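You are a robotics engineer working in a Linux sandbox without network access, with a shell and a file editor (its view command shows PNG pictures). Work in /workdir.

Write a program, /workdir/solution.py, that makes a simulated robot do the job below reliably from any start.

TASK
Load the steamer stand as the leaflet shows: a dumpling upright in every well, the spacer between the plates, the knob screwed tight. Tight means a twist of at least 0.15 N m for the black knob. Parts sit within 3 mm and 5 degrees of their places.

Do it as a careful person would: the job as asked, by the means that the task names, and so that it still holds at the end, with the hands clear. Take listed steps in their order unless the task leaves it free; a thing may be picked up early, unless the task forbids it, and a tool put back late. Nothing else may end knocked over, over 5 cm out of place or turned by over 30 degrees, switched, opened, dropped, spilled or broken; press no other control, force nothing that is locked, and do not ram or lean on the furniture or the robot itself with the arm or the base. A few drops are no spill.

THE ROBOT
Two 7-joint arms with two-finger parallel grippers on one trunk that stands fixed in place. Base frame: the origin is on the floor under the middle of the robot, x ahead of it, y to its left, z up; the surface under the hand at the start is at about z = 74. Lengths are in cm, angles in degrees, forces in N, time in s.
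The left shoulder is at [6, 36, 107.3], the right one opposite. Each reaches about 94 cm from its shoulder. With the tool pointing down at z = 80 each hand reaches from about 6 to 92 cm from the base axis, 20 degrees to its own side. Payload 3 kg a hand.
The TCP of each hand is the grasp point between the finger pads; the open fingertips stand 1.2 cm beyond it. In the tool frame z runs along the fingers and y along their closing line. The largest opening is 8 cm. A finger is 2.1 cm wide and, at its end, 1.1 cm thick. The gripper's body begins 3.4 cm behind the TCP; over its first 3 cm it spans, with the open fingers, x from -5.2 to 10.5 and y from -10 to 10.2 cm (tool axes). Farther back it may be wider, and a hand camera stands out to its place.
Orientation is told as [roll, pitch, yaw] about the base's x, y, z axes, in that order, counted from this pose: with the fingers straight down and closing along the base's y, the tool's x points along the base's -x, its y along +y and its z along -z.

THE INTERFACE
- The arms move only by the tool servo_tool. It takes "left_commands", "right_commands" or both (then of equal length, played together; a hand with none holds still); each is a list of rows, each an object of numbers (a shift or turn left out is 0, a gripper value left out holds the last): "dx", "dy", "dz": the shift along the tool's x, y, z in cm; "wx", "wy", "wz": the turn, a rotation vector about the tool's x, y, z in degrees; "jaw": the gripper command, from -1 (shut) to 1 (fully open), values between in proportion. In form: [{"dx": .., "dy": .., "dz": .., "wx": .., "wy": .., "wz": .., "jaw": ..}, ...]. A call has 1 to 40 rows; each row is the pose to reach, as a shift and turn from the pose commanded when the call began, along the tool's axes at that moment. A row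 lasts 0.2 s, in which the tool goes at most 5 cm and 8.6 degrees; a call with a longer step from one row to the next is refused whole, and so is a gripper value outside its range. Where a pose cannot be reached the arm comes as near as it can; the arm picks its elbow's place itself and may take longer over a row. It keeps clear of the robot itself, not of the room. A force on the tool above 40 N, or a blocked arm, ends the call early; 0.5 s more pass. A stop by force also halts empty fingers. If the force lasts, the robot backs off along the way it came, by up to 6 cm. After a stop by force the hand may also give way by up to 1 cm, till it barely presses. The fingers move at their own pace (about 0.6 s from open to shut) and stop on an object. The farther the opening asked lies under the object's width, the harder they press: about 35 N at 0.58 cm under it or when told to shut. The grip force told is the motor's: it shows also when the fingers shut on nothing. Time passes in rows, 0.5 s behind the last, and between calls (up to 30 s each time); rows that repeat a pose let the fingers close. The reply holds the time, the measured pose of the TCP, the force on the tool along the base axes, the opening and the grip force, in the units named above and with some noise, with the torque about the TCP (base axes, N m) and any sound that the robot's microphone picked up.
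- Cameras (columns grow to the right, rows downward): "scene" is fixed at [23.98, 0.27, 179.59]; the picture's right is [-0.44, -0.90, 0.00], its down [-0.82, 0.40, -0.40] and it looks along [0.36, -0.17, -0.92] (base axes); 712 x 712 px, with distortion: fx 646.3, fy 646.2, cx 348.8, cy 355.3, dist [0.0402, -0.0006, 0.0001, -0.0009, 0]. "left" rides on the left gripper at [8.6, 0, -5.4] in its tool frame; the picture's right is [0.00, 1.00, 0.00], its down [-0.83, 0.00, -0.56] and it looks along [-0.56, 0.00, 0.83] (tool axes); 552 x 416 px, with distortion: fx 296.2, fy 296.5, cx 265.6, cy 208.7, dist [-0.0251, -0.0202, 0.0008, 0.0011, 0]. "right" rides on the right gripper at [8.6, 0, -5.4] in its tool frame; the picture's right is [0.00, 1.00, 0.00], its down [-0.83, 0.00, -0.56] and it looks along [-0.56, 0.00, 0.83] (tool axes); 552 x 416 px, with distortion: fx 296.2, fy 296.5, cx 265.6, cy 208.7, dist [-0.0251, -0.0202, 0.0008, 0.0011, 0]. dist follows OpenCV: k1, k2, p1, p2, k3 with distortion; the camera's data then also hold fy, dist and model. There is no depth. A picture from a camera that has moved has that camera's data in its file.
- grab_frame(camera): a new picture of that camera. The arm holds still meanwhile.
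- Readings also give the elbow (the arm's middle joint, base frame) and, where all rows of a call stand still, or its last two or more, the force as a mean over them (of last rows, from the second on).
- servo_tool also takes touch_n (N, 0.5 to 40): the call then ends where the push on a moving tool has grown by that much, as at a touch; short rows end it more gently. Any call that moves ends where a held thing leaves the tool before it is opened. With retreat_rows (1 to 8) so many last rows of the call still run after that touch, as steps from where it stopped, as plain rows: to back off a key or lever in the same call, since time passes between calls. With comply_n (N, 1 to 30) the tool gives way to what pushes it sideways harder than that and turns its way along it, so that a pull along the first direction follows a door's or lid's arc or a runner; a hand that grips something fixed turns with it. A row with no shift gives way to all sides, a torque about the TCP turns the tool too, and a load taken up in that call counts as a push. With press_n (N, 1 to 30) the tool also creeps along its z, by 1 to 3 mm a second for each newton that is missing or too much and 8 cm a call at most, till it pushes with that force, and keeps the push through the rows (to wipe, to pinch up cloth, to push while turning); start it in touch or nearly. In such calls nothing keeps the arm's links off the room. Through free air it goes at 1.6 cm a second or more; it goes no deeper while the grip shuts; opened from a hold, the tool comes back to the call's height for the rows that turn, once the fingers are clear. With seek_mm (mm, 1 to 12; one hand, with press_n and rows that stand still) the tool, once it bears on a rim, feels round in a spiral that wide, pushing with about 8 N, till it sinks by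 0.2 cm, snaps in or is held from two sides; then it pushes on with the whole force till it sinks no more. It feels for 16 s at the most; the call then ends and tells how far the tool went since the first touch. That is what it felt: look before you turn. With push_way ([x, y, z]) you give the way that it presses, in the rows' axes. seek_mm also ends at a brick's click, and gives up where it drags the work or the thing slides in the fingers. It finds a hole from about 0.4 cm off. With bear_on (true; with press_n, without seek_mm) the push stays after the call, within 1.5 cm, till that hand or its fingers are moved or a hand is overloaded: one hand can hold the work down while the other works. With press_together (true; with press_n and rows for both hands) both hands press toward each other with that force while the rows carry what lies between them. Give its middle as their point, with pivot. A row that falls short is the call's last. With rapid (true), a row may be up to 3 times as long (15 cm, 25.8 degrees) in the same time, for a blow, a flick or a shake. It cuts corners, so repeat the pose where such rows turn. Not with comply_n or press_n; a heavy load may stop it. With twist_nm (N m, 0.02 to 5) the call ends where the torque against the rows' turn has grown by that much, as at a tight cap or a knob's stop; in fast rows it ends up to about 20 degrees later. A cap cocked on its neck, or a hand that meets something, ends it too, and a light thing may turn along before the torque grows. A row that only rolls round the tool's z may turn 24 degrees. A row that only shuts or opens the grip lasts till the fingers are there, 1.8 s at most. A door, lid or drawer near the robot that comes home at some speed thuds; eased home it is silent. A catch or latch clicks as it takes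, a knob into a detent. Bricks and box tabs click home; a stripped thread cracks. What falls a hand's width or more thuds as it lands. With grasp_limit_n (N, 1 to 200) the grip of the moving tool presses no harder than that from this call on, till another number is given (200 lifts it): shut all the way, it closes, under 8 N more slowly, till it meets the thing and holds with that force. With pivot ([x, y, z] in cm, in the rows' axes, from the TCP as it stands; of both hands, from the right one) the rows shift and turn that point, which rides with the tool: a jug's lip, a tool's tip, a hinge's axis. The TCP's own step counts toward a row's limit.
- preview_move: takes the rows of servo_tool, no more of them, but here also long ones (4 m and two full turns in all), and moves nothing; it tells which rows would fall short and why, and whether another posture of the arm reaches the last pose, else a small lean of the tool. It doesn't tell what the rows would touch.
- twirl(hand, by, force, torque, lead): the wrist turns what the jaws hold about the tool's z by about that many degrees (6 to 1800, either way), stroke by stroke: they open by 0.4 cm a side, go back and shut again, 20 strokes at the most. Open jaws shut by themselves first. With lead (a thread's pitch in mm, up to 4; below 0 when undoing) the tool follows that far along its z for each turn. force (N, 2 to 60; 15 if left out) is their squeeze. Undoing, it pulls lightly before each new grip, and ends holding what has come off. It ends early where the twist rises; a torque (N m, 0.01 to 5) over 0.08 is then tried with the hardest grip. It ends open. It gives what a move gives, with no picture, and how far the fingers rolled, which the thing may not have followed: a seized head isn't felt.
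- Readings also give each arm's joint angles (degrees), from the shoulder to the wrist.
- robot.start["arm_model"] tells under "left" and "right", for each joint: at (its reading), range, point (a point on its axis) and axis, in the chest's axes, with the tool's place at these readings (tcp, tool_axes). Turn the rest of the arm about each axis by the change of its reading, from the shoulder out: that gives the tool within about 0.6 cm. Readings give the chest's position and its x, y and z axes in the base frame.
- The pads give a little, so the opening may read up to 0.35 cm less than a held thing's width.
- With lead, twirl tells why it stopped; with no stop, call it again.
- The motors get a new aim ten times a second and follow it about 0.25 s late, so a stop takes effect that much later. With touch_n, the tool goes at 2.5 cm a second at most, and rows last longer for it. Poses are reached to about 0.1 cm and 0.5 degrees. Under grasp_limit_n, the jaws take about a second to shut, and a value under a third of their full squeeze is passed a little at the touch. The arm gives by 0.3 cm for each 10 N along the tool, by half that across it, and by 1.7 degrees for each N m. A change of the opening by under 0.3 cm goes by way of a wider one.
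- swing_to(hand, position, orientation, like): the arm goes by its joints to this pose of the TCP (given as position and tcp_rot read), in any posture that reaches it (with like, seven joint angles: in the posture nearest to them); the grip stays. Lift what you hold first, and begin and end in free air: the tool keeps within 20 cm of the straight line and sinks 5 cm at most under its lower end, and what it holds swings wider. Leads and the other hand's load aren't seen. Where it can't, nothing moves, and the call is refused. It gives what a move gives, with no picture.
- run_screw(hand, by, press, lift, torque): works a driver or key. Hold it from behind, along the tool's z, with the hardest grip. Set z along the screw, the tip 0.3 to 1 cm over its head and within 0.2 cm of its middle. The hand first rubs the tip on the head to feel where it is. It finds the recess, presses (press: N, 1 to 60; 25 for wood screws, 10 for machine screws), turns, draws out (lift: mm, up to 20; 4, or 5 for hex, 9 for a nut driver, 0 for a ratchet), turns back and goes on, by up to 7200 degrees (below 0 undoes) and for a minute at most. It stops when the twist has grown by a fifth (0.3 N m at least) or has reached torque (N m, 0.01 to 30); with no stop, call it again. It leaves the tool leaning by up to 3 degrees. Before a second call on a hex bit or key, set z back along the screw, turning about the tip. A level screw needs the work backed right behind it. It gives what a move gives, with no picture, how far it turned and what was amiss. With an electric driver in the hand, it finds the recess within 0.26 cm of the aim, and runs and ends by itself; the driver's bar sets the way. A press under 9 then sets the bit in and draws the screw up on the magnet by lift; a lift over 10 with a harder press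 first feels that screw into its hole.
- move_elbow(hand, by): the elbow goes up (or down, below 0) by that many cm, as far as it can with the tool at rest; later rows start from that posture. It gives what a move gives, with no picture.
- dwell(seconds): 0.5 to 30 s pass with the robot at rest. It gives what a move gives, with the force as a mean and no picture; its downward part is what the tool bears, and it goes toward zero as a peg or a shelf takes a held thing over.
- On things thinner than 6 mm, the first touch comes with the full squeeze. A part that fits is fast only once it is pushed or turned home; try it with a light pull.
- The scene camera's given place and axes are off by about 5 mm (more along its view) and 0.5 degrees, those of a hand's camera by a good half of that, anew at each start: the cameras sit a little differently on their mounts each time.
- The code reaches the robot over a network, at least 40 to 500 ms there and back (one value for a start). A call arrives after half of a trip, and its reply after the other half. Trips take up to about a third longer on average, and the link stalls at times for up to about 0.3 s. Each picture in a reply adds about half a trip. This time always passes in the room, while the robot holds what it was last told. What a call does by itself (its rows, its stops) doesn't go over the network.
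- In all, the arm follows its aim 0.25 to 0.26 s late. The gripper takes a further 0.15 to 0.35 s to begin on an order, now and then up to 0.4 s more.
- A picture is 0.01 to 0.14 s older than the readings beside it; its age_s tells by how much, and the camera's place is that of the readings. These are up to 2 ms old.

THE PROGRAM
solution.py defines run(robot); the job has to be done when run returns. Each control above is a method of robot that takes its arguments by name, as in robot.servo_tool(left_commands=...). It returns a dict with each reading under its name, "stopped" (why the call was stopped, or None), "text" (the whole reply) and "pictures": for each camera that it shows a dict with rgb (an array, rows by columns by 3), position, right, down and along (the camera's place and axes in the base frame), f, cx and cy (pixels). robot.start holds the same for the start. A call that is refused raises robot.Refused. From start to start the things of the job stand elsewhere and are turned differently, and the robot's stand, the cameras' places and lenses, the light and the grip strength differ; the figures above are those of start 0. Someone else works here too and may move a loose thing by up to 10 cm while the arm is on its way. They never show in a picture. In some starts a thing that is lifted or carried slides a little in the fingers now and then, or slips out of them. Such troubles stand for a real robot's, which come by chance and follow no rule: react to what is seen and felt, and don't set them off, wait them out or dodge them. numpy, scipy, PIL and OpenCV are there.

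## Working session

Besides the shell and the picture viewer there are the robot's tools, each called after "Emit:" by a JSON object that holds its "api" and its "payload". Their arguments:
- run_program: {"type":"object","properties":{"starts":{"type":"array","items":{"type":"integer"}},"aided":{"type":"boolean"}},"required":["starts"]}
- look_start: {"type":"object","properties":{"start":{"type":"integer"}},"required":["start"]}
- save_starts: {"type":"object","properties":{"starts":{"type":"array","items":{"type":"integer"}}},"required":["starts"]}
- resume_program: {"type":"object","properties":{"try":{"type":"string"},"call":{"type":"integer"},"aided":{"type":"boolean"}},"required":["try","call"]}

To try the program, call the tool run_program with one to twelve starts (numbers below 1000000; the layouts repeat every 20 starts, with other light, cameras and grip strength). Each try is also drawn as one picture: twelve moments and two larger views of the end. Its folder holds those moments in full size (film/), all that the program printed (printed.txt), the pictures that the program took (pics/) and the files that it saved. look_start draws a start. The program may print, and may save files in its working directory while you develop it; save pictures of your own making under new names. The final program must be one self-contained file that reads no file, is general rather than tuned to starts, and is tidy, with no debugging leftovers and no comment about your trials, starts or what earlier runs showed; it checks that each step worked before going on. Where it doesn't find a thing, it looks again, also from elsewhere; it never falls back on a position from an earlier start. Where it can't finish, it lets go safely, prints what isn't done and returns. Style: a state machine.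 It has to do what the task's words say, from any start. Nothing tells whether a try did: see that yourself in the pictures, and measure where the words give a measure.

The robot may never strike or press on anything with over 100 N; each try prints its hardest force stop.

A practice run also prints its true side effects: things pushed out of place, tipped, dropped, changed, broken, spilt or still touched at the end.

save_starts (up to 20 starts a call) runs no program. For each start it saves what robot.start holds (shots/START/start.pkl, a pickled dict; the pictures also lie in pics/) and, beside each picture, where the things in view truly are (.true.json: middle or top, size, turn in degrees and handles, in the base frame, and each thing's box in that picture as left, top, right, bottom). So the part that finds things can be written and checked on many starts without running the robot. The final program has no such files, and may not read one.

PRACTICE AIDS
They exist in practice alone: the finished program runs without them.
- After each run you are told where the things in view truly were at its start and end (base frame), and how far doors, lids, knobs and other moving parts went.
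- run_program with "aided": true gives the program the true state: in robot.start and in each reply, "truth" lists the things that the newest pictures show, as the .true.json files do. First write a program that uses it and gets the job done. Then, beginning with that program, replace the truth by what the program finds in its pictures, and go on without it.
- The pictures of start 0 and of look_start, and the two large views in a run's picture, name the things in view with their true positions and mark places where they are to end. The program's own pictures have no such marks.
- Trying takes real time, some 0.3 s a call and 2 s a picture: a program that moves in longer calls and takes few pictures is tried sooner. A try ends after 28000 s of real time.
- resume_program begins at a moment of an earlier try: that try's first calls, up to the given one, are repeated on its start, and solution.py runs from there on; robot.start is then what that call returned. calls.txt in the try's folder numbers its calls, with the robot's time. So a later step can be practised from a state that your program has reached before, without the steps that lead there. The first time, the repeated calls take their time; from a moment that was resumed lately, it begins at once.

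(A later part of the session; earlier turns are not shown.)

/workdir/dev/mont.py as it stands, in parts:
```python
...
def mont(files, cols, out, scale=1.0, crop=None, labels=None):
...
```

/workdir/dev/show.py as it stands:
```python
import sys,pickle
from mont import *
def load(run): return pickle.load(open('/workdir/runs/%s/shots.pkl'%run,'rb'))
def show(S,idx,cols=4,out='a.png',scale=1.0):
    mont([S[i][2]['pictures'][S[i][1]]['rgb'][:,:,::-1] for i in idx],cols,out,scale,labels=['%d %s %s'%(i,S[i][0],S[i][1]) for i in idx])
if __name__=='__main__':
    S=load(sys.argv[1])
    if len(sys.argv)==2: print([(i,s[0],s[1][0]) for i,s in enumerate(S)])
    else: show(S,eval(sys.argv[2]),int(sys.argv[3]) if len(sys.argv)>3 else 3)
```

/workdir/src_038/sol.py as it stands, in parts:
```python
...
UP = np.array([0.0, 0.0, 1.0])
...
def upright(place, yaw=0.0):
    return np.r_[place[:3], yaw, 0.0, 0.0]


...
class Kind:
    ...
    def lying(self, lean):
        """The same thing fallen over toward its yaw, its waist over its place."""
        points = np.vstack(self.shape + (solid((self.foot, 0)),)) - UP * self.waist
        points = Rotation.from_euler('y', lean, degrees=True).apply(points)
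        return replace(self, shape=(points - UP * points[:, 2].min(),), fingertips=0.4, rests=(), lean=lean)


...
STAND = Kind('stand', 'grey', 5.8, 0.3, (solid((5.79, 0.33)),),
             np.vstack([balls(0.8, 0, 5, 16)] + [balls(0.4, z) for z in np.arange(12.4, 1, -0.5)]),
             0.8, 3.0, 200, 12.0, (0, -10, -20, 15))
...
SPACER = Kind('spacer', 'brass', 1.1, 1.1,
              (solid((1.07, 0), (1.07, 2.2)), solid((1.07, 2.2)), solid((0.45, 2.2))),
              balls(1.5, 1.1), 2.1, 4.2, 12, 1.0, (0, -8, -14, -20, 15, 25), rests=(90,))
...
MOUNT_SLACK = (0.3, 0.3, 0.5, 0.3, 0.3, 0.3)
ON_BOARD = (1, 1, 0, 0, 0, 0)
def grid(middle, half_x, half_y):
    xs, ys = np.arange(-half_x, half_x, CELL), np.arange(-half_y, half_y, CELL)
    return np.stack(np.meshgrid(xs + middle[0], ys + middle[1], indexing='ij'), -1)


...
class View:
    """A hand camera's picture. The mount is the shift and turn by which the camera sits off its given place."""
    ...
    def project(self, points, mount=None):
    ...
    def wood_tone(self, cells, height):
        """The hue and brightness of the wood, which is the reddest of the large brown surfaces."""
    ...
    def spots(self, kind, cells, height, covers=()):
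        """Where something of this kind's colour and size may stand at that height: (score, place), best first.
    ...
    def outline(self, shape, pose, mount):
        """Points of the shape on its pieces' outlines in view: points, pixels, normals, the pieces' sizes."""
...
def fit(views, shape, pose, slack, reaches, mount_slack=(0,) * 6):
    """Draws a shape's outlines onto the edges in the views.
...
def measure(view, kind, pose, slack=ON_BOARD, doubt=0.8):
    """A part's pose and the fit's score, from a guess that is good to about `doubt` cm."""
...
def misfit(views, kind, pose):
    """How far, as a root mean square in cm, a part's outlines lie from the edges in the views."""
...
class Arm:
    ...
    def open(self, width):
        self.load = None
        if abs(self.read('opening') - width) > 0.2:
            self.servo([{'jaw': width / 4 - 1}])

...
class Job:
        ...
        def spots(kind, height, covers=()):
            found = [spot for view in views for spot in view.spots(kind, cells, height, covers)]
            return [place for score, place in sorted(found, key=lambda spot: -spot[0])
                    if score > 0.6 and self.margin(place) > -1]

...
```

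```bash
cd /workdir; cat src/p2_vision.py
```

```text
# ---------------------------------------------------------------- vision

CELL = 0.25
OPPONENT = np.array([[1, -1, 0], [0, 1, -1], [1 / 3, 1 / 3, 1 / 3]], np.float32).T
# Log red/green and green/blue ratios, counted from those of the wooden board.
HUES = {'wood': (0, 0), 'grey': (-0.29, -0.23), 'leaf': (-0.6, 0.33), 'sheen': (-0.47, 0.03),
        'brass': (0.05, 0.62), 'blue': (-0.75, -0.55)}
MOUNT_SLACK = (0.3, 0.3, 0.5, 0.3, 0.3, 0.3)
ON_BOARD = (1, 1, 0, 0, 0, 0)


def grid(middle, half_x, half_y):
    xs, ys = np.arange(-half_x, half_x, CELL), np.arange(-half_y, half_y, CELL)
    return np.stack(np.meshgrid(xs + middle[0], ys + middle[1], indexing='ij'), -1)


def ring_mean(mask, inner, outer):
    """The share of a ring round each cell of a grid that the mask covers."""
    cells = int(outer / CELL)
    distance = np.hypot(*np.ogrid[-cells:cells + 1, -cells:cells + 1]) * CELL
    kernel = ((distance >= inner) & (distance <= outer)).astype(np.float32)
    return cv2.filter2D(mask.astype(np.float32), -1, kernel / kernel.sum(), borderType=cv2.BORDER_CONSTANT)


class View:
    """A hand camera's picture. The mount is the shift and turn by which the camera sits off its given place."""

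    def __init__(self, picture, mount, wood, opening, loaded):
        u, _, vt = np.linalg.svd(np.c_[picture['right'], picture['down'], picture['along']])
        self.lens, self.mount, self.wood = picture, mount, wood
        self.place, self.axes = np.array(picture['position']), u @ vt
        self.rgb = cv2.GaussianBlur(picture['rgb'].astype(np.float32), (0, 0), 0.7) + 4
        self.opening, self.loaded = opening, loaded

    def project(self, points, mount=None):
        mount = self.mount if mount is None else mount
        seen = (points - self.place) @ self.axes - mount[:3]
        seen = seen @ Rotation.from_rotvec(mount[3:], degrees=True).as_matrix()
        x, y = (seen[:, :2] / np.maximum(seen[:, 2:], 0.1)).T
        k1, k2, p1, p2 = self.lens['dist'][:4]
        rr = np.minimum(x * x + y * y, 1.6)
        gain = 1 + k1 * rr + k2 * rr * rr
        return np.c_[(x * gain + 2 * p1 * x * y + p2 * (rr + 2 * x * x)) * self.lens['f'] + self.lens['cx'],
                     (y * gain + 2 * p2 * x * y + p1 * (rr + 2 * y * y)) * self.lens['fy'] + self.lens['cy']]

    def scale(self, kind, pose):
        """Pixels per cm at a part."""
        return self.lens['f'] / np.linalg.norm(pose[:3] + UP * kind.waist - self.place)

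    def shows(self, pixels):
        """Which pixels lie in the picture and are hidden neither by the fingers nor by their load."""
        rows, columns = self.rgb.shape[:2]
        u, v = pixels.T
        aside, down = abs(u - self.lens['cx']) / self.lens['f'], (v - self.lens['cy']) / self.lens['fy']
        hidden = (down > 0.24) & (aside > 0.042 * self.opening - 0.02)
        if self.loaded:
            hidden |= (down > 0.1) & (aside < 0.25)
        return (u > 3) & (u < columns - 4) & (v > 3) & (v < rows - 4) & ~hidden

    def sample(self, pixels):
        return cv2.remap(self.rgb, pixels.astype(np.float32), None, cv2.INTER_LINEAR,
                         borderMode=cv2.BORDER_REPLICATE)

    def tones(self, cells, height):
        """Hue and brightness of a level grid's cells, and which of them are in view."""
        pixels = self.project(np.c_[cells.reshape(-1, 2), np.full(cells.size // 2, height)])
        rgb = cv2.GaussianBlur(self.sample(pixels.reshape(cells.shape)), (0, 0), 0.6)
        return np.log(rgb) @ OPPONENT, self.shows(pixels).reshape(cells.shape[:2])

    def wood_tone(self, cells, height):
        """The hue and brightness of the wood, which is the reddest of the large brown surfaces."""
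        tones, seen = self.tones(cells, height)
        brown = tones[seen & (tones[..., 0] > 0.18) & (tones[..., 1] > 0.08)]
        if len(brown) < 1000:
            raise Setback('the board is not in view')
        tone = np.median(brown[brown[:, 0] > np.median(brown[:, 0])], 0)
        for _ in range(5):
            tone = np.median(brown[np.linalg.norm(brown[:, :2] - tone[:2], axis=1) < 0.12], 0)
        return tone

    def colours(self, cells, height):
        tones, seen = self.tones(cells, height)
        tones = tones - self.wood
        nearest = np.argmin([np.hypot(tones[..., 0] - a, tones[..., 1] - b) for a, b in HUES.values()], axis=0)
        masks = {name: seen & (nearest == k) for k, name in enumerate(HUES)}
        dark = tones[..., 2] < -0.15
        return dict(masks, seen=seen, dark=masks['grey'] & dark, pale=masks['grey'] & ~dark,
                    ground=masks['wood'] | masks['leaf'] | masks['sheen'])

    def confirms(self, kind, pose, score):
        """Whether a fit with this score shows the part. A faint outline round bare leaf or board is only its grain."""
        cells = grid(pose, kind.radius / 2, kind.radius / 2)
        return score > (0.8 if self.colours(cells, pose[2] + kind.waist)['ground'].mean() > 0.6 else 0.3)

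    def spots(self, kind, cells, height, covers=()):
        """Where something of this kind's colour and size may stand at that height: (score, place), best first.

        What lies behind the covers, level discs given as (middle, radius), counts as unseen.
        """
        masks = self.colours(cells, height + kind.waist)
        for middle, radius in covers:
            share = (self.place[2] - middle[2]) / (self.place[2] - height - kind.waist)
            clear = np.linalg.norm(share * (cells - self.place[:2]) + (self.place - middle)[:2], axis=2) > radius
            masks = {name: mask & clear for name, mask in masks.items()}
        large = kind.radius > 3
        inside = (0.6 * kind.radius * large, 0.94 * kind.radius)
        around = (kind.radius + 0.3, kind.radius + 1.6) if large else (kind.radius + 0.7, kind.radius + 1.7)
        score = (ring_mean(masks[kind.colour], *inside) / np.maximum(ring_mean(masks['seen'], *inside), 0.6)
                 * ring_mean(masks['ground'], *around) / np.maximum(ring_mean(masks['seen'], *around), 0.5))
        score = cv2.GaussianBlur(score, (0, 0), 1)
        peaks = (score > 0.45) & (score == ndimage.maximum_filter(score, int(2 * kind.radius / CELL)))
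        scores, places = score[peaks], np.c_[cells[peaks], np.full(peaks.sum(), height)]
        if kind is DUMPLING and len(places):  # glare on the board is as pale, but has no outline
            scores = scores * (self.roundness(places + UP * kind.waist) > 0.08)
        return [(scores[k], places[k]) for k in np.argsort(-scores) if scores[k]]

    def roundness(self, middles):
        """How much of a dumpling's round outline shows about each of these middles."""
        tones = np.log(self.rgb) @ OPPONENT * np.float32([2, 2, 1])
        slopes = cv2.Sobel(tones, -1, 1, 0, scale=1 / 8) + 1j * cv2.Sobel(tones, -1, 0, 1, scale=1 / 8)
        grain = (slopes ** 2).sum(2) / ((abs(slopes) ** 2).sum(2) + 0.03 ** 2)
        rays = middles - self.place
        across = np.cross(rays, self.axes[:, 1])
        across, along = (way / np.linalg.norm(way, axis=1, keepdims=True) for way in (across, np.cross(rays, across)))
        centres, angles, total = self.project(middles), range(0, 360, 12), 0
        # A well's hollow is shaded in rings all through, so an inner ring counts against.
        for radius, weight in ((1.8, 1), (1.4, -0.5)):
            for x, y, _ in map(heading, angles):
                pixels = self.project(middles + radius * (x * across + y * along))
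                found = ndimage.map_coordinates(grain, pixels.T[::-1], order=1)
                radial = np.exp(-2j * np.angle((pixels - centres) @ [1, 1j]))
                total += weight * self.shows(pixels) * (found * radial).real
        return total / len(angles)

    def outline(self, shape, pose, mount):
        """Points of the shape on its pieces' outlines in view: points, pixels, normals, the pieces' sizes."""
        found = []
        for piece in shape:
            pixels = self.project(placed(piece, pose), mount)
            hull = cv2.convexHull(pixels.astype(np.float32), returnPoints=False)[:, 0]
            sides = np.linalg.norm(pixels[hull] - pixels[np.roll(hull, 1)], axis=1)
            length, count = max(sides.sum(), 1e-3), int(np.clip(sides.sum() / 5, 8, 90))
            marks = (np.arange(count) + 0.5) * length / count
            here, ahead, behind = (
                np.array([np.interp(marks + shift, np.cumsum(sides), column, period=length)
                          for column in np.c_[piece, pixels][hull].T]).T for shift in (0, 1, -1))
            normals = (ahead - behind)[:, [4, 3]] * [1, -1]
            normals /= np.maximum(np.linalg.norm(normals, axis=1, keepdims=True), 1e-9)
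            found.append(np.c_[here, normals, np.full(count, length / 7)])
        found = np.vstack(found)
        found = found[self.shows(found[:, 3:5])]
        return found[:, :3], found[:, 3:5], found[:, 5:7], found[:, 7]

    def edges(self, pixels, normals, reach):
        """The clearest edge within reach along each normal: its pixel and a weight from 0 to 1."""
        limit = np.ceil(reach.max()) + 1
        steps = np.arange(-limit, limit + 0.1, 0.5)
        tones = self.sample(pixels[:, None] + normals[:, None] * steps[:, None])
        tones = tones @ OPPONENT / tones.mean((1, 2), keepdims=True)
        slope = np.linalg.norm((tones[:, 2:] - tones[:, :-2]) * [2, 2, 1], axis=2)
        before, peak, after = slope[:, :-2], slope[:, 1:-1], slope[:, 2:]
        away = steps[2:-2] / reach[:, None]
        merit = peak * (1 - 0.6 * away ** 2) * ((peak >= before) & (peak >= after) & (abs(away) <= 1))
        best = np.arange(len(pixels)), merit.argmax(1)
        bend = np.minimum((before - 2 * peak + after)[best], -1e-6)
        offset = steps[2:-2][best[1]] + 0.25 * (before - after)[best] / bend
        found = merit[best] > 0
        return pixels + normals * (offset * found)[:, None], np.clip(peak[best] / 0.08 - 0.15, 0, 1) * found


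def fit(views, shape, pose, slack, reaches, mount_slack=(0,) * 6):
    """Draws a shape's outlines onto the edges in the views.

    The slacks tell how far pose and mount may be off, 0 fixing a value; the reaches, in pixels, how
    far edges are sought in each round. Returns pose, mount and the share of the outline that lies on
    edges in the worst view.
    """
    prior, state = np.r_[pose, np.zeros(6)], np.r_[pose, views[0].mount]
    slack = np.r_[slack, mount_slack].astype(float)
    free = slack > 0
    nudges = np.diag(slack)[free]

    def misses(marks, values):
        return [((view.project(placed(points, values[:6]), values[6:]) - edge) * normals).sum(1)
                for view, points, normals, edge, _ in marks]

    for reach in reaches:
        marks = []
        for view in views:
            points, pixels, normals, size = view.outline(shape, state[:6], state[6:])
            if len(points) < 8:
                return state[:6], state[6:], 0.0
            marks.append((view, points, normals, *view.edges(pixels, normals, np.clip(size, 1.5, reach))))
        weight = np.concatenate([mark[4] for mark in marks])
        miss = np.concatenate(misses(marks, state))
        slopes = np.array([np.concatenate(misses(marks, state + nudge / 100)) - miss for nudge in nudges]).T * 100
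        step = np.zeros(len(nudges))
        for _ in range(8):
            trusted = slopes.T * weight / (1 + ((miss + slopes @ step) * 5 / reach) ** 2)
            step = -np.linalg.solve(trusted @ slopes + 0.3 * np.eye(len(step)),
                                    trusted @ miss + 0.3 * (state - prior)[free] / slack[free])
        state = state + step @ nudges
    score = min(np.mean((abs(miss) < 0.6 * reaches[-1]) & (mark[4] > 0.2))
                for miss, mark in zip(misses(marks, state), marks))
    return state[:6], state[6:], score


def measure(view, kind, pose, slack=ON_BOARD, doubt=0.8):
    """A part's pose and the fit's score, from a guess that is good to about `doubt` cm."""
    scale = view.scale(kind, pose)
    fine = max(2.0, 0.13 * scale) if kind.radius < 3 else 2.0
    reaches = (max(doubt * scale, fine), max(doubt * scale / 2, fine), fine, fine)
    if kind is not PLATE:
        pose, _, score = fit([view], kind.shape, pose, slack, reaches)
        return pose, score
    pose, _, rim = fit([view], kind.shape[:1], pose, slack, reaches)
    turnable = np.maximum(slack, [0, 0, 0, 10, 0, 0])
    tries = [fit([view], WELLS + VENTS, pose + [0, 0, 0, turn, 0, 0], (0, 0, 0, 10, 0, 0), (6, 3, 2))
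             for turn in (0, *range(-60, 60, 8))]
    pose, _, score = fit([view], kind.shape, max(tries, key=lambda t: t[2])[0], turnable, (3, 2, 2))
    return pose, min(rim, score + 0.2)


def covered_plate(view, place):
    """The yaw of a plate under another, and the fit's score, from the wells and vents on the camera's side."""
    toward, tries = heading(bearing(view.place - place)), []
    for yaw in range(0, 120, 6):
        pose = upright(place, yaw)
        near = [piece for piece in WELLS + VENTS if (placed(piece, pose).mean(0) - place) @ toward > 2]
        pose, _, score = fit([view], near, pose, (0, 0, 0, 10, 0, 0), (6, 3, 2))
        tries.append((pose[3], score))
    return max(tries, key=lambda found: found[1])


def misfit(views, kind, pose):
    """How far, as a root mean square in cm, a part's outlines lie from the edges in the views."""
    squares = []
    for view in views:
        scale = view.scale(kind, pose)
        _, pixels, normals, _ = view.outline(kind.shape, pose, view.mount)
        if len(pixels) < 8:
            return np.inf
        edges, weights = view.edges(pixels, normals, np.full(len(pixels), max(0.5 * scale, 3)))
        misses = np.minimum(abs(((edges - pixels) * normals).sum(1)) / scale, 0.4)
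        squares.append(np.mean(np.where(weights > 0.2, misses, 0.4) ** 2))
    return np.sqrt(np.mean(squares))


def toppled(views, kind, place):
    """The part as it lies, if it fits the views clearly better lying than standing; else None."""
    reaches = (10, 6, 4)
    standing = fit(views, kind.shape[:1], upright(place), ON_BOARD, reaches + (4,))[0]
    limit, found = 0.85 * min(misfit(views, form, standing) for form in (kind, kind.lying(0))), None
    for form in map(kind.lying, kind.rests):
        for yaw in range(0, 360, 30):
            pose = fit(views, form.shape, upright(standing, yaw), (1, 1, 0, 30, 0, 0), reaches)[0]
            if misfit(views, form, pose) < limit:
                limit, found = misfit(views, form, pose), Part(form, pose)
    return found


def search(view, part, slack):
    """The pose of a stand or plate, sought round where it was and where its colour shows; else None."""
    spots = view.spots(part.kind, grid(part.pose, 20, 20), part.pose[2])[:1]
    middles = [part.pose[:3]] + [place for _, place in spots if span(place, part.pose) < 14]
    for shift in [0] + [size * heading(angle) for size in (1.5, 3) for angle in range(0, 360, 45)]:
        for middle in middles:
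            pose, score = measure(view, part.kind, upright(middle + shift, part.pose[3]), slack)
            if score > 0.6:
                return pose
    return None


def dumplings_on(views, plate):
    """The round things on a plate: (score, place at the depth of its wells), best first."""
    cells = grid(plate, 9, 9).reshape(-1, 2)
    out = np.linalg.norm(cells - plate[:2], axis=1)
    places = np.c_[cells, np.full(len(cells), plate[2] + WELL_FLOOR)][(out > 2.6) & (out < PLATE.radius)]
    scores = np.max([np.mean([view.roundness(places + UP * height) for view in views], axis=0)
                     for height in (1.4, 1.9, 2.4)], axis=0)
    found = []
    while scores.max() > 0.22:
        found.append((scores.max(), places[scores.argmax()]))
        scores[np.linalg.norm(places[:, :2] - found[-1][1][:2], axis=1) < 3.1] = 0
    return found


def find_board(views, cells, height):
    """The corners of the rectangle that best covers the leaf and the board's wood, which is redder than the table's."""
    evidence, counts = 0, 0
    for view in views:
        tones, seen = view.tones(cells, height)
        red, yellow, _ = np.moveaxis(tones - view.wood, 2, 0)
        likeness = np.clip(red - yellow + 0.08, 0, 0.13) * (np.hypot(red, yellow) < 0.2)
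        evidence += np.where(view.colours(cells, height)['leaf'], 0.13, likeness) * seen
        counts += seen
    evidence, options = (evidence / np.maximum(counts, 1))[::2, ::2], []
    for angle in range(-90, 90, 2):
        corners = cv2.boxPoints(((0, 0), BOARD_SIZE, angle))
        kernel = cv2.fillConvexPoly(np.zeros((201, 201)), np.int32(np.round(corners[:, ::-1] / (2 * CELL))) + 100, 1)
        cover = cv2.filter2D(evidence, -1, kernel / kernel.sum(), borderType=cv2.BORDER_CONSTANT)
        options.append((cover.max(), corners + cells[::2, ::2].reshape(-1, 2)[cover.argmax()]))
    return np.float32(max(options, key=lambda option: option[0])[1])
```

```bash
cd /workdir/runs/038_start314; ls | head; head -5 printed.txt; grep -n -i "left the tool\|thud\|sound" calls.txt | head -20; sed -n 1,3p calls.txt | cut -c1-300; ls pics | grep png | sed -n 1,140p | tr '\n' ' '
```

```text
calls.txt
film
film.png
pics
printed.txt
solution.py
lower_plate: the plate slipped out of the fingers
dumplings: the dumpling slipped out of the fingers
spacer: the spacer slipped out of the fingers
spacer: the spacer does not stand upright
spacer: no spacer is in view
1 1.6 s servo_tool
2 3.1 s servo_tool
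3 5.1 s servo_tool
000_left.png 000_right.png 000_scene.png 005_left.png 007_right.png 010_left.png 012_right.png 019_right.png 023_right.png 027_right.png 031_right.png 035_right.png 038_right.png 043_left.png 047_left.png 051_left.png 055_left.png 059_left.png 062_left.png 065_left.png 067_left.png 071_left.png 075_left.png 079_left.png 081_left.png 088_left.png 090_right.png 095_left.png 098_left.png 1000_right.png 1002_right.png 1005_left.png 1007_right.png 1009_left.png 100_left.png 1011_right.png 1013_left.png 1015_right.png 1017_left.png 1019_right.png 1021_left.png 1023_right.png 1026_left.png 1029_right.png 1036_left.png 1039_right.png 103_left.png 1041_right.png 1046_right.png 1048_right.png 1051_left.png 1053_right.png 1055_left.png 1057_right.png 1059_left.png 1061_right.png 1063_left.png 1065_right.png 1067_left.png 1069_right.png 1072_left.png 1075_right.png 107_left.png 1082_left.png 1085_right.png 1087_right.png 1089_right.png 1091_right.png 1094_left.png 1096_right.png 1098_left.png 1100_right.png 1102_left.png 1104_right.png 1106_left.png 1108_right.png 110_left.png 1110_left.png 1112_right.png 1115_left.png 1118_right.png 1124_left.png 1127_right.png 1129_right.png 1132_right.png 1134_right.png 1137_left.png 1139_right.png 113_left.png 1141_left.png 1143_right.png 1145_left.png 1147_right.png 1149_left.png 1151_right.png 1153_left.png 1155_right.png 1158_left.png 1161_right.png 1167_left.png 116_right.png 1170_right.png 1172_right.png 1174_right.png 1176_right.png 1179_left.png 1181_right.png 1183_left.png 1185_right.png 1188_left.png 1190_right.png 1192_left.png 1194_right.png 1196_left.png 1198_right.png 119_left.png 1201_left.png 1204_right.png 1210_left.png 1213_right.png 1215_right.png 121_right.png 1220_right.png 1222_right.png 1225_left.png 1227_right.png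 1229_left.png 1231_right.png 1233_left.png 1235_right.png 1237_left.png 1239_right.png 1242_left.png 1244_right.png 1247_left.png 1250_right.png 1256_left.png 1259_right.png 1261_right.png 1263_right.png 
```

```bash
cd /workdir; cat src/harness.py; ls dev; cat dev/mont.py; cat src/x_drop.py src/x_slip.py src/x_stack.py
```

```text
# ======== practice harness (not part of the final program)
import pickle, traceback, sys
np.set_printoptions(precision=2, suppress=True, linewidth=200)
_run = run
_LOG = None; _T = [0.0]; _TRUTH = [None]; _SHOTS = []
MAX_SETBACKS = 16
def _log(*a): print('%6.1f' % _T[0], *a, file=_LOG, flush=True)
def _near(name, p):
    ts = [t for t in _TRUTH[0] or [] if t['name'].endswith(name) and 'centre' in t]
    if not ts: return None
    return min(ts, key=lambda t: np.linalg.norm(np.r_[t['centre'][:2], t['foot_top_z'][0]] - p[:3]))
def _caller():
    return '/'.join(f.name for f in traceback.extract_stack() if f.filename == __file__ or 'solution' in f.filename if not f.name.startswith(('_', '<', 'run', 'servo', 'follow')))
class _Proxy:
    def __init__(s, robot): s.r = robot; s.start = robot.start; s.Refused = robot.Refused; s.job = None
    def __getattr__(s, name):
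        def _call(**kw):
            rep = getattr(s.r, name)(**kw)
            if 't' in rep: _T[0] = rep['t']
            if rep.get('truth') is not None: _TRUTH[0] = rep['truth']
            if name == 'grab_frame':
                c = kw['camera']; arm = getattr(s.job, c, None)
                _SHOTS.append((_caller(), c, dict(rep, t=_T[0], mount=arm.mount.copy() if arm else None, wood=arm.wood if arm else None, load=arm.load.name if arm and arm.load else None, state={k: v for k, v in s.job.left.readings.items() if k not in ('pictures', 'arm_model', 'truth')})))
                _log('PIC', len(_SHOTS) - 1, c, _caller())
            else:
                h = 'left' if 'left_commands' in kw or kw.get('hand') == 'left' or name == 'dwell' else 'right'
                extra = [x[:110] for x in rep['text'].split('\n') if not x.startswith(('t:', 'left_', 'right_', 'chest', 'left joints', 'right joints', 'stops so'))]
                arm = getattr(s.job, h); held = ''
                if arm.load and 'position' in str(rep.keys()):
                    p = np.array(rep[h + '_position']); t = _near(arm.load.name, p - [0, 0, 2.5])
                    r = rep[h + '_tcp_rot']
                    if t: held = 'HELD %s tilt %s yaw %.0f' % ((np.array(t['centre']) - p) @ attitude(r[2], r[1], r[0]), t['tilt'], wrap(t['yaw'] - r[2]))
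                if any(w in _caller() for w in ('screw','tighten','check_knob')):
                    k, st = (_near(n, np.array(rep[h + '_position'])) for n in ('knob', 'stand'))
                    if k and st: held += ' REL %.0f stand %.0f z %.1f' % (wrap(k['yaw'] - st['yaw']), st['yaw'], k['foot_top_z'][0])
                _log(h[0], _caller(), rep[h + '_position'], rep[h + '_tcp_rot'], 'F', rep[h + '_contact_force'], 'Tz', rep[h + '_torque'][2], 'op', rep[h + '_opening'], 'ff', rep[h + '_finger_force'], 'J', np.int32(rep[h + '_joint angles']), 'E%.0f' % rep[h + '_elbow'][2], held, extra or '')
            return rep
        return _call
_measure = measure
def measure(view, kind, pose, *a, **k):
    out, score = _measure(view, kind, pose, *a, **k)
    t = _near(kind.name, out); s = ''
    if t: s = 'ERR %s yaw %.1f tilt %s' % (out[:3] - np.r_[t['centre'][:2], t['foot_top_z'][0]], wrap(out[3] - t['yaw'] - 90, 120) if kind is PLATE else 0, t['tilt'])
    _log('   MEAS', _caller().split('/')[-2], kind.name, out, 'score %.2f' % score, 'from guess %.2f' % span(out, pose), s)
    return out, score
_init = Job.__init__
def _jobinit(self, robot): _init(self, robot); robot.job = self; _hook(self)
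Job.__init__ = _jobinit
def _hook(job): pass
_sinit = Setback.__init__
def _setback(self, *a): _sinit(self, *a); _log('SETBACK', *a, _caller())
Setback.__init__ = _setback
_tp = toppled
def toppled(views, kind, place):
    out = _tp(views, kind, place); t = _near(kind.name, place)
    _log('   TOPPLED?', _caller().split('/')[-2], out and (out.kind.lean, out.pose[:4]), len(views), 'truth tilt', t and t['tilt'], t and t['centre'])
    return out
_da = dumplings_on
def dumplings_on(views, plate):
    out = _da(views, plate)
    _log('   ROUND', [('%.2f' % s, p, '%.1f' % span(_near('dumpling', p)['centre'], p) if _near('dumpling', p) else '') for s, p in out])
    return out
_fit = fit
def fit(views, *a, **k):
    out = _fit(views, *a, **k)
    if len(views) > 3: _log('   CAL', out[0], out[1], out[2], (_near('stand', out[0]) or {}).get('centre'))
    return out
def run(robot):
    global _LOG
    _LOG = open('log.txt', 'w'); proxy = _Proxy(robot)
    try: _run(proxy)
    except Exception: traceback.print_exc(file=_LOG); print(traceback.format_exc()[-700:])
    finally:
        j = proxy.job
        _log('TRUTH', [(t['name'].split()[-1], t['centre'], t['yaw'], t['tilt']) for t in _TRUTH[0] or [] if 'tilt' in t])
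        _log('CPU', __import__('time').process_time()); _log('END', j.stand, j.level, j.tiers, j.filled); _LOG.close(); pickle.dump(_SHOTS, open('shots.pkl', 'wb'))
a.png
b.png
ba0.py
c.png
chk.py
cols.py
corr3_left.npy
data.py
det.py
ends.py
geo.py
lg
lib0.py
lib1.py
lib2.py
lower.py
mont.py
mounts_left.pkl
o1.txt
o2.txt
prof.py
proto1.py
proto2.py
sc.pkl
show.py
t1.py
t10.py
t11.py
t12.py
t13.py
t14.py
t15.py
t16.py
t17.py
t18.py
t19.py
t2.py
t20.py
t21.py
t22.py
t23.py
t24.py
t25.py
t26.pkl
t26.py
t27.py
t28.py
t29.py
t3.py
t30.py
t31.py
t32.py
t33.py
t34.py
t35.pkl
t35.py
t36.py
t37.py
t38.py
t39.py
t4.py
t40.py
t41.py
t42.py
t43.py
t44.py
t45.py
t5.py
t6.py
t7.py
t8.py
t9.py
t_cap.py
t_data.py
t_knob.py
tv.py
import sys, cv2, numpy as np
def mont(files, cols, out, scale=1.0, crop=None, labels=None):
    ims=[]
    for i,f in enumerate(files):
        im=cv2.imread(f) if isinstance(f,str) else f
        if crop: im=im[crop[1]:crop[3],crop[0]:crop[2]]
        if scale!=1: im=cv2.resize(im,None,fx=scale,fy=scale,interpolation=cv2.INTER_AREA if scale<1 else cv2.INTER_CUBIC)
        im=im.copy()
        if labels: cv2.putText(im,str(labels[i]),(4,16),0,0.5,(0,255,255),1)
        ims.append(im)
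    h=max(i.shape[0] for i in ims); w=max(i.shape[1] for i in ims)
    rows=(len(ims)+cols-1)//cols
    M=np.zeros((rows*h,cols*w,3),np.uint8)
    for k,im in enumerate(ims):
        M[k//cols*h:k//cols*h+im.shape[0],k%cols*w:k%cols*w+im.shape[1]]=im
    cv2.imwrite(out,M)

# experiment: how things land
def _truth(job, arm, name, near):
    arm.look()
    ts=[t for t in _TRUTH[0] if t['name'].endswith(name)]
    return min(ts,key=lambda t:span(t['centre'],near)) if ts else None
def _drops(job):
    rng=np.random.default_rng(int(abs(job.stand[0]*100)))
    for kind in (KNOB, SPACER):
        part=job.on_board(kind)[0]; arm=job.use(job.arm_for(part)); pos=part.pose[:3].copy()
        home=job.stand+([2,27,0] if kind is KNOB else [12,-12,0])
        for n in range(7):
            try:
                yaw=arm.outward(pos)+rng.uniform(-40,40)
                arm.open(5.2); job.travel(arm,pos,yaw,0)
                t=_truth(job,arm,kind.name,pos)
                if not t:
                    arm.go(pos*FLAT+UP*115,0,0); t=_truth(job,arm,kind.name,pos)
                    _log('LANDED far',kind.name,t)
                    if not t: break
                    pos=np.array(t['centre']); continue
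                c=np.array(t['centre']); _log('LANDED',kind.name,t,'from',pos)
                if c[2]<70: break
                pos=c
                job.travel(arm,pos,yaw,0); arm.look()
                p=c*FLAT+UP*(job.level+1.2+0.4)
                arm.go(p+5*UP); arm.look(); arm.go(p,step=1,touch_n=5); arm.look()
                arm.servo([{'jaw':-1}],grasp_limit_n=kind.squeeze); _log('   width',arm.read('opening'))
                job.rise(arm); _log('   after rise',arm.read('opening'))
                job.travel(arm,home,yaw,rng.uniform(-15,15) if n else 0); _log('   after carry',arm.read('opening'))
                if arm.read('opening')>1: pos=home
                arm.open(5.2); arm.servo([{}]*10)
            except Setback as e:
                job.rise(arm)
        job.park(arm)
def _hook(job):
    job.dumplings=lambda: _drops(job)
    job.dumplings.__name__='drops'

# experiment: forced drops of dumplings
def _hook(job):
    normal=job.carry_to; count=[0]; rng=[None]
    def carry_to(arm,goal_of,yaws=None):
        if rng[0] is None: rng[0]=np.random.default_rng(int(abs(job.stand[0]*100)))
        if arm.load is DUMPLING:
            count[0]+=1
            if count[0] in (2,4,6):
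                if count[0]==4: job.travel(arm,job.stand+rng[0].uniform(3,6)*heading(rng[0].uniform(0,360)),arm.yaw,0)
                else:
                    here=arm.position; job.rise(arm)
                    inward=job.stand-here; inward[2]=0
                    arm.go(here*FLAT+inward*rng[0].uniform(0,0.3)+UP*(job.level+TRAVEL),arm.yaw,job.tilt+(45 if arm.strainless(job) else -22))
                    arm.go(arm.position-UP*8)
                arm.open(6); arm.servo([{}]*5)
                raise Setback('forced drop')
        return normal(arm,goal_of,yaws)
    job.carry_to=carry_to
    job.upper_plate.__func__
    Arm.strainless=lambda arm,job: np.isfinite(strain(arm,arm.position-UP*8,arm.yaw,job.tilt+45,6,job.obstacles(arm.position)))

# experiment: dumplings that land on the stack
def _rounds(job):
    arm=job.use(job.right); arm.open(8)
    seat=TIER_SEATS[len(job.tiers)-1]
    job.view_stack(arm)
    for turn in (-80,0,80):
        yaw=arm.outward(job.stand)+turn
        job.travel(arm,job.stand-8*heading(yaw),yaw,-15,extra=-1 if seat<5 else 2); _oblique(arm)
        job.travel(arm,job.stand,yaw,0,extra=-1 if seat<5 else 2); _steep(arm)
    _SHOTS[-1][2]['job']=dict(stand=job.stand.copy(),tiers=list(job.tiers),level=job.level)
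    _log('STACK',[(t['centre'],t['tilt']) for t in _TRUTH[0] if 'dumpling' in t['name']])
def _oblique(arm): arm.look()
def _steep(arm): arm.look()
def _drops(job,count):
    rng=np.random.default_rng(int(abs(job.stand[0]*100)))
    tier=len(job.tiers)-1
    for n in range(count):
        try:
            well=(tier,n%3)
            arm=job.fetch(DUMPLING,job.over_well(DUMPLING,well),DUMPLING.tilts)
            if n==0:
                job.carry_to(arm,lambda: job.over_well(DUMPLING,well)); job.seat_dumpling(arm,well)
            else:
                spot=job.stand+rng.uniform(2.5,7)*heading(rng.uniform(0,360))
                job.travel(arm,spot,arm.yaw,0)
                arm.open(6); arm.servo([{}]*10)
        except Setback:
            job.clear_hands(); job.look_over_table(); job.toppled=None
        try: _rounds(job)
        except Setback: pass
def _hook(job):
    normal=job.dumplings
    def dumplings():
        upper=int(job.stand[1]*0+_UPPER)
        if len(job.tiers)==1 and upper: return normal()
        _drops(job,3 if upper else 5)
    job.dumplings=dumplings
```

```bash
cd /workdir/runs/038_start314; sed -n 225,345p calls.txt | awk '{printf "%s:%s:%s ", $1,$2,substr($4,1,5)}'; echo; cd /workdir/dev; python - <<'E'
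import glob,cv2
from mont import mont
fs=sorted(glob.glob('/workdir/runs/038_start314/pics/*.png'),key=lambda f:int(f.split('/')[-1].split('_')[0]))
fs=[f for f in fs if 225<=int(f.split('/')[-1].split('_')[0])<=345]
print(len(fs))
mont(fs,7,'a.png',0.5,labels=[f.split('/')[-1][:-4] for f in fs])
E
```

```text
225:493.4:grab_ 226:498.3:servo 227:502.5:servo 228:502.9:grab_ 229:505.8:servo 230:506.2:grab_ 231:509.7:servo 232:511.0:servo 233:511.5:grab_ 234:513.9:servo 235:516.6:servo 236:519.9:servo 237:522.7:servo 238:523.1:grab_ 239:524.8:servo 240:527.1:servo 241:527.6:grab_ 242:532.1:servo 243:534.4:servo 244:537.7:servo 245:538.1:grab_ 246:542.9:servo 247:546.4:servo 248:546.9:grab_ 249:548.7:servo 250:552.4:servo 251:553.0:grab_ 252:554.8:servo 253:558.6:servo 254:560.5:servo 255:563.0:swing 256:565.0:servo 257:565.4:grab_ 258:568.4:servo 259:571.7:servo 260:574.9:servo 261:575.3:grab_ 262:579.3:servo 263:579.7:grab_ 264:583.7:servo 265:584.1:grab_ 266:587.5:servo 267:587.9:grab_ 268:594.0:servo 269:596.5:servo 270:596.9:grab_ 271:599.9:servo 272:600.3:grab_ 273:603.8:servo 274:605.1:servo 275:605.5:grab_ 276:609.4:servo 277:612.1:servo 278:614.9:servo 279:615.3:grab_ 280:618.4:servo 281:619.7:servo 282:621.1:servo 283:622.4:servo 284:625.6:servo 285:627.7:servo 286:638.2:servo 287:639.6:servo 288:641.1:servo 289:643.3:servo 290:645.0:servo 291:645.5:grab_ 292:650.6:servo 293:653.4:servo 294:653.9:grab_ 295:655.7:servo 296:658.0:servo 297:658.5:grab_ 298:662.1:servo 299:662.5:grab_ 300:664.7:servo 301:665.1:grab_ 302:671.1:servo 303:671.6:grab_ 304:674.3:servo 305:674.8:grab_ 306:681.6:servo 307:682.1:grab_ 308:684.4:servo 309:684.9:grab_ 310:695.7:servo 311:696.2:grab_ 312:698.8:servo 313:699.2:grab_ 314:713.0:servo 315:716.4:servo 316:716.8:grab_ 317:720.4:servo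 318:723.7:servo 319:724.1:grab_ 320:738.6:servo 321:741.9:servo 322:745.3:servo 323:748.6:servo 324:752.2:servo 325:752.6:grab_ 326:757.6:servo 327:761.6:servo 328:762.0:grab_ 329:765.9:servo 330:766.4:grab_ 331:770.3:servo 332:770.7:grab_ 333:774.1:servo 334:774.5:grab_ 335:780.5:servo 336:783.3:servo 337:783.7:grab_ 338:786.2:servo 339:786.7:grab_ 340:790.6:servo 341:791.0:grab_ 342:793.1:servo 343:793.6:grab_ 344:799.9:servo 345:800.4:grab_ 
33
```

View /workdir/dev/a.png

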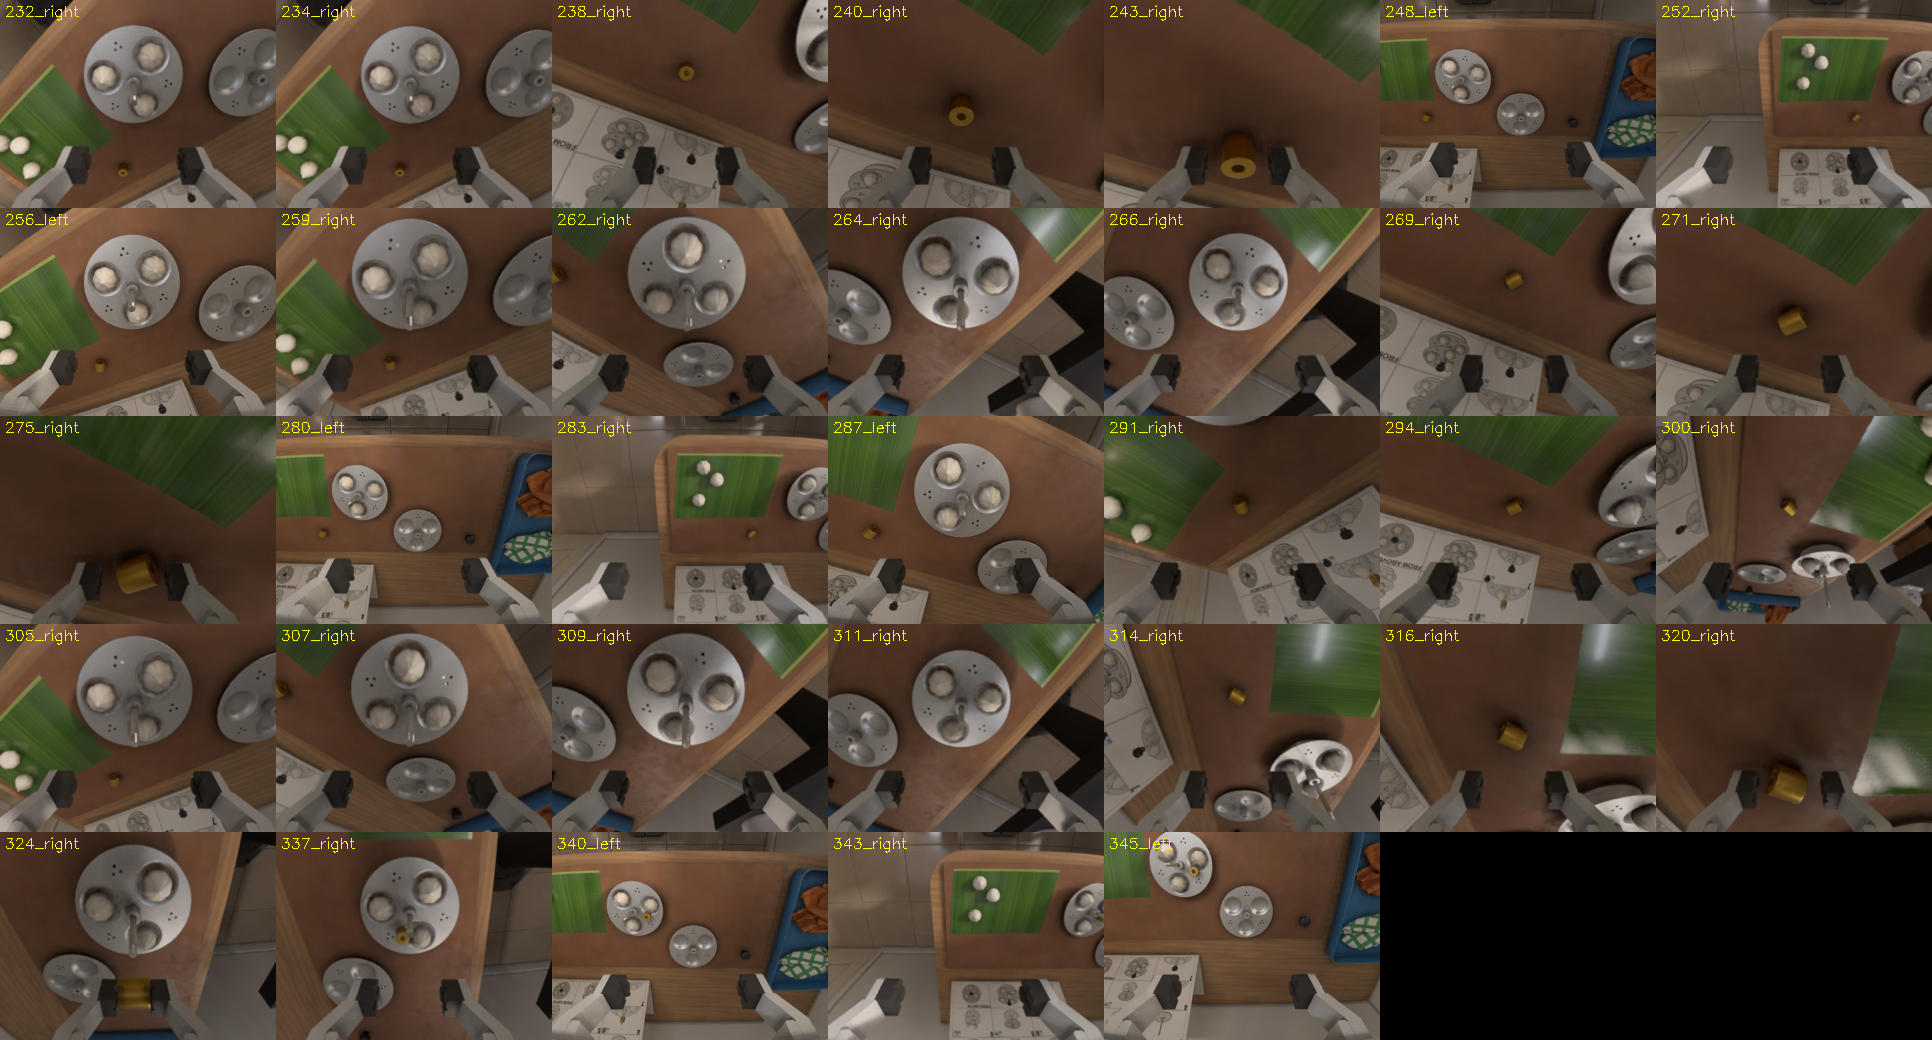

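```bash
cd /workdir; cat runs/038_start314/pics/320_right.json; echo; ls runs | sed 's/_start.*//' | sort | uniq -c | tr '\n' ' '; echo; ls runs/*/shots.pkl | wc -l; grep -l "spacer" runs/*/log.txt | wc -l; grep -h "TOPPLED" runs/*/log.txt | wc -l; grep -c "LANDED.*spacer" runs/*/log.txt | grep -v ":0"; grep "the spacer slipped\|spacer does not stand" runs/*/printed.txt; nproc; cat dev/t44.py | head -40
```

```text
{"position": [68.28, -12.89, 82.7], "right": [-0.9983, 0.0577, 0.0029], "down": [0.0495, 0.8275, 0.5593], "along": [0.0298, 0.5585, -0.829], "f": 296.2, "cx": 265.6, "cy": 208.7, "fy": 296.5, "dist": [-0.0251, -0.0202, 0.0008, 0.0011, 0], "model": "radial", "age_s": 0.051}
      1 002       1 003       1 004       1 005       1 006       1 007       1 008       1 009       1 010       1 011       1 012      12 015      12 016       2 017       2 018       1 019       1 020       1 021       1 022      12 023       1 024       6 025       3 026       6 027       5 028       4 029       5 030       5 031      12 032      12 033      10 034      12 035      12 036       8 037      12 038 
85
102
544
runs/026_start1/log.txt:7
runs/026_start12/log.txt:7
runs/026_start5/log.txt:7
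runs/034_start53/printed.txt:spacer: the spacer slipped out of the fingers
runs/035_start108/printed.txt:spacer: the spacer slipped out of the fingers
runs/036_start213/printed.txt:spacer: the spacer slipped out of the fingers
runs/038_start310/printed.txt:spacer: the spacer slipped out of the fingers
runs/038_start314/printed.txt:spacer: the spacer slipped out of the fingers
runs/038_start314/printed.txt:spacer: the spacer does not stand upright
2
import sys,glob; sys.path.insert(0,'/workdir/src')
from sol import *
from show import load
for r in sorted(glob.glob('../runs/0[23]*')):
    run=r.split('/')[-1]
    if int(run[:3])<27 or int(run[:3])>34: continue
    try: S=load(run)
    except Exception: continue
    if not any('check_knob' in s[0] for s in S): continue
    out=[]
    for s in S:
        if not any(k in s[0] for k in ('knob/carry','screw','tighten','check_knob')): continue
        T=s[2].get('truth') or []
        P={int(t['centre'][2]>82):t['yaw'] for t in T if t['name'].endswith('plate') and 78<t['centre'][2]<85.3}
        if len(P)==2: out.append('%+.0f'%wrap(P[1]-P[0]-60,120))
        else: out.append('?')
    print(run,' '.join(out))
```

```bash
cd /workdir/dev; cat show.py; cat > ul.py <<'E'
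import sys,glob,json; sys.path.insert(0,'/workdir/src')
from sol import *
np.set_printoptions(precision=2,suppress=True,linewidth=200)
class Run:
    def __init__(s,name,stand,cal=None):
        s.d='/workdir/runs/'+name+'/pics/'
        s.files={int(f.split('/')[-1].split('_')[0]):f for f in glob.glob(s.d+'*.png') if '/000_' not in f}
        ks=sorted(s.files); s.mount={'left':np.zeros(6),'right':np.zeros(6)}; s.wood={'left':None,'right':None}
        cells=grid((67,0),42,68)
        for k in ks[:2]:
            s.wood[s.hand(k)]=s.view(k).wood_tone(cells,74.5)
        i=next(i for i in range(len(ks)) if all(s.hand(k)=='right' for k in ks[i:i+6]) and all(s.hand(k)=='left' for k in ks[i+6:i+12]))
        lv=[]
        for h,kk in (('right',ks[i:i+6]),('left',ks[i+6:i+12])):
            pose,m,sc=fit([s.view(k) for k in kk],STAND.shape,upright(np.r_[stand,74.5]),(2,2,2,0,0,0),(24,12,6,3,2,2),MOUNT_SLACK)
            s.mount[h]=m; lv.append(pose[2]); print(h,pose,m,sc)
        s.level=np.mean(lv)
    def hand(s,k): return s.files[k].split('_')[-1][:-4]
    def view(s,k,opening=8,loaded=False):
        f=s.files[k]; p=json.load(open(f[:-4]+'.json')); p['rgb']=cv2.imread(f)[...,::-1]
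        return View(p,s.mount[s.hand(k)],s.wood[s.hand(k)],opening,loaded)
def draw(view,shape,pose,im=None,col=(0,255,0)):
    im=np.ascontiguousarray(view.lens['rgb'][...,::-1]) if im is None else im
    for p in view.outline(shape,pose,view.mount)[1]: im[int(round(p[1])),int(round(p[0]))]=col
    return im
E
cat > t50.py <<'E'
from ul import *
from mont import mont
R=Run('038_start314',(55.1,11.9)); ims=[]
for ks,op in (((269,271,275),4.2),((291,294,300),8),((314,316,320),4.2),((238,240,243),4.2)):
    V=[R.view(k,op) for k in ks]
    place=V[0].spots(SPACER,grid((70,-4),8,8),R.level)[0][1]
    reaches=(10,6,4)
    st=fit(V,SPACER.shape[:1],upright(place),ON_BOARD,reaches+(4,))[0]
    ms=[misfit(V,f,st) for f in (SPACER,SPACER.lying(0))]
    form=SPACER.lying(90); L=[]
    for yaw in range(0,180,30):
        pose=fit(V,form.shape,upright(st,yaw),(1,1,0,30,0,0),reaches)[0]; L.append((misfit(V,form,pose),pose))
    m,pose=min(L,key=lambda x:x[0])
    print(ks,place,np.array(ms),'lying %.3f'%m,pose,[round(measure(v,SPACER,st)[1],2) for v in V])
    for v in V:
        im=draw(v,form.shape,pose); im=draw(v,SPACER.shape,st,im,(0,0,255)); c=v.project(pose[None,:3]+UP)[0].astype(int)
        im=np.pad(im,((70,70),(70,70),(0,0))); ims.append(np.uint8(np.clip(im[c[1]:c[1]+140,c[0]:c[0]+140]*1.8,0,255)))
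mont(ims,6,'a.png',2)
E
python t50.py
```

```text
import sys,pickle
from mont import *
def load(run): return pickle.load(open('/workdir/runs/%s/shots.pkl'%run,'rb'))
def show(S,idx,cols=4,out='a.png',scale=1.0):
    mont([S[i][2]['pictures'][S[i][1]]['rgb'][:,:,::-1] for i in idx],cols,out,scale,labels=['%d %s %s'%(i,S[i][0],S[i][1]) for i in idx])
if __name__=='__main__':
    S=load(sys.argv[1])
    if len(sys.argv)==2: print([(i,s[0],s[1][0]) for i,s in enumerate(S)])
    else: show(S,eval(sys.argv[2]),int(sys.argv[3]) if len(sys.argv)>3 else 3)
right [55.11 11.85 75.05  0.    0.    0.  ] [-0.05  0.17  0.31  0.23 -0.02 -0.28] 0.9647058823529412
left [55.14 11.89 75.1   0.    0.    0.  ] [ 0.18  0.3  -0.39  0.07 -0.06  0.23] 0.961038961038961
(269, 271, 275) [69.   -3.75 75.07] [0.23 0.22] lying 0.114 [ 68.95  -3.69  75.07 145.79   0.     0.  ] [np.float64(0.59), np.float64(0.54), np.float64(0.66)]
(291, 294, 300) [69.   -3.5  75.07] [0.26 0.25] lying 0.137 [ 69.01  -3.65  75.07 143.21   0.     0.  ] [np.float64(0.44), np.float64(0.51), np.float64(0.46)]
(314, 316, 320) [69.   -3.75 75.07] [0.26 0.26] lying 0.140 [ 69.03  -3.76  75.07 148.41   0.     0.  ] [np.float64(0.48), np.float64(0.5), np.float64(0.55)]
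(238, 240, 243) [71.25 -4.25 75.07] [0.07 0.08] lying 0.143 [71.08 -4.14 75.07 23.25  0.    0.  ] [np.float64(0.96), np.float64(0.96), np.float64(0.96)]
```

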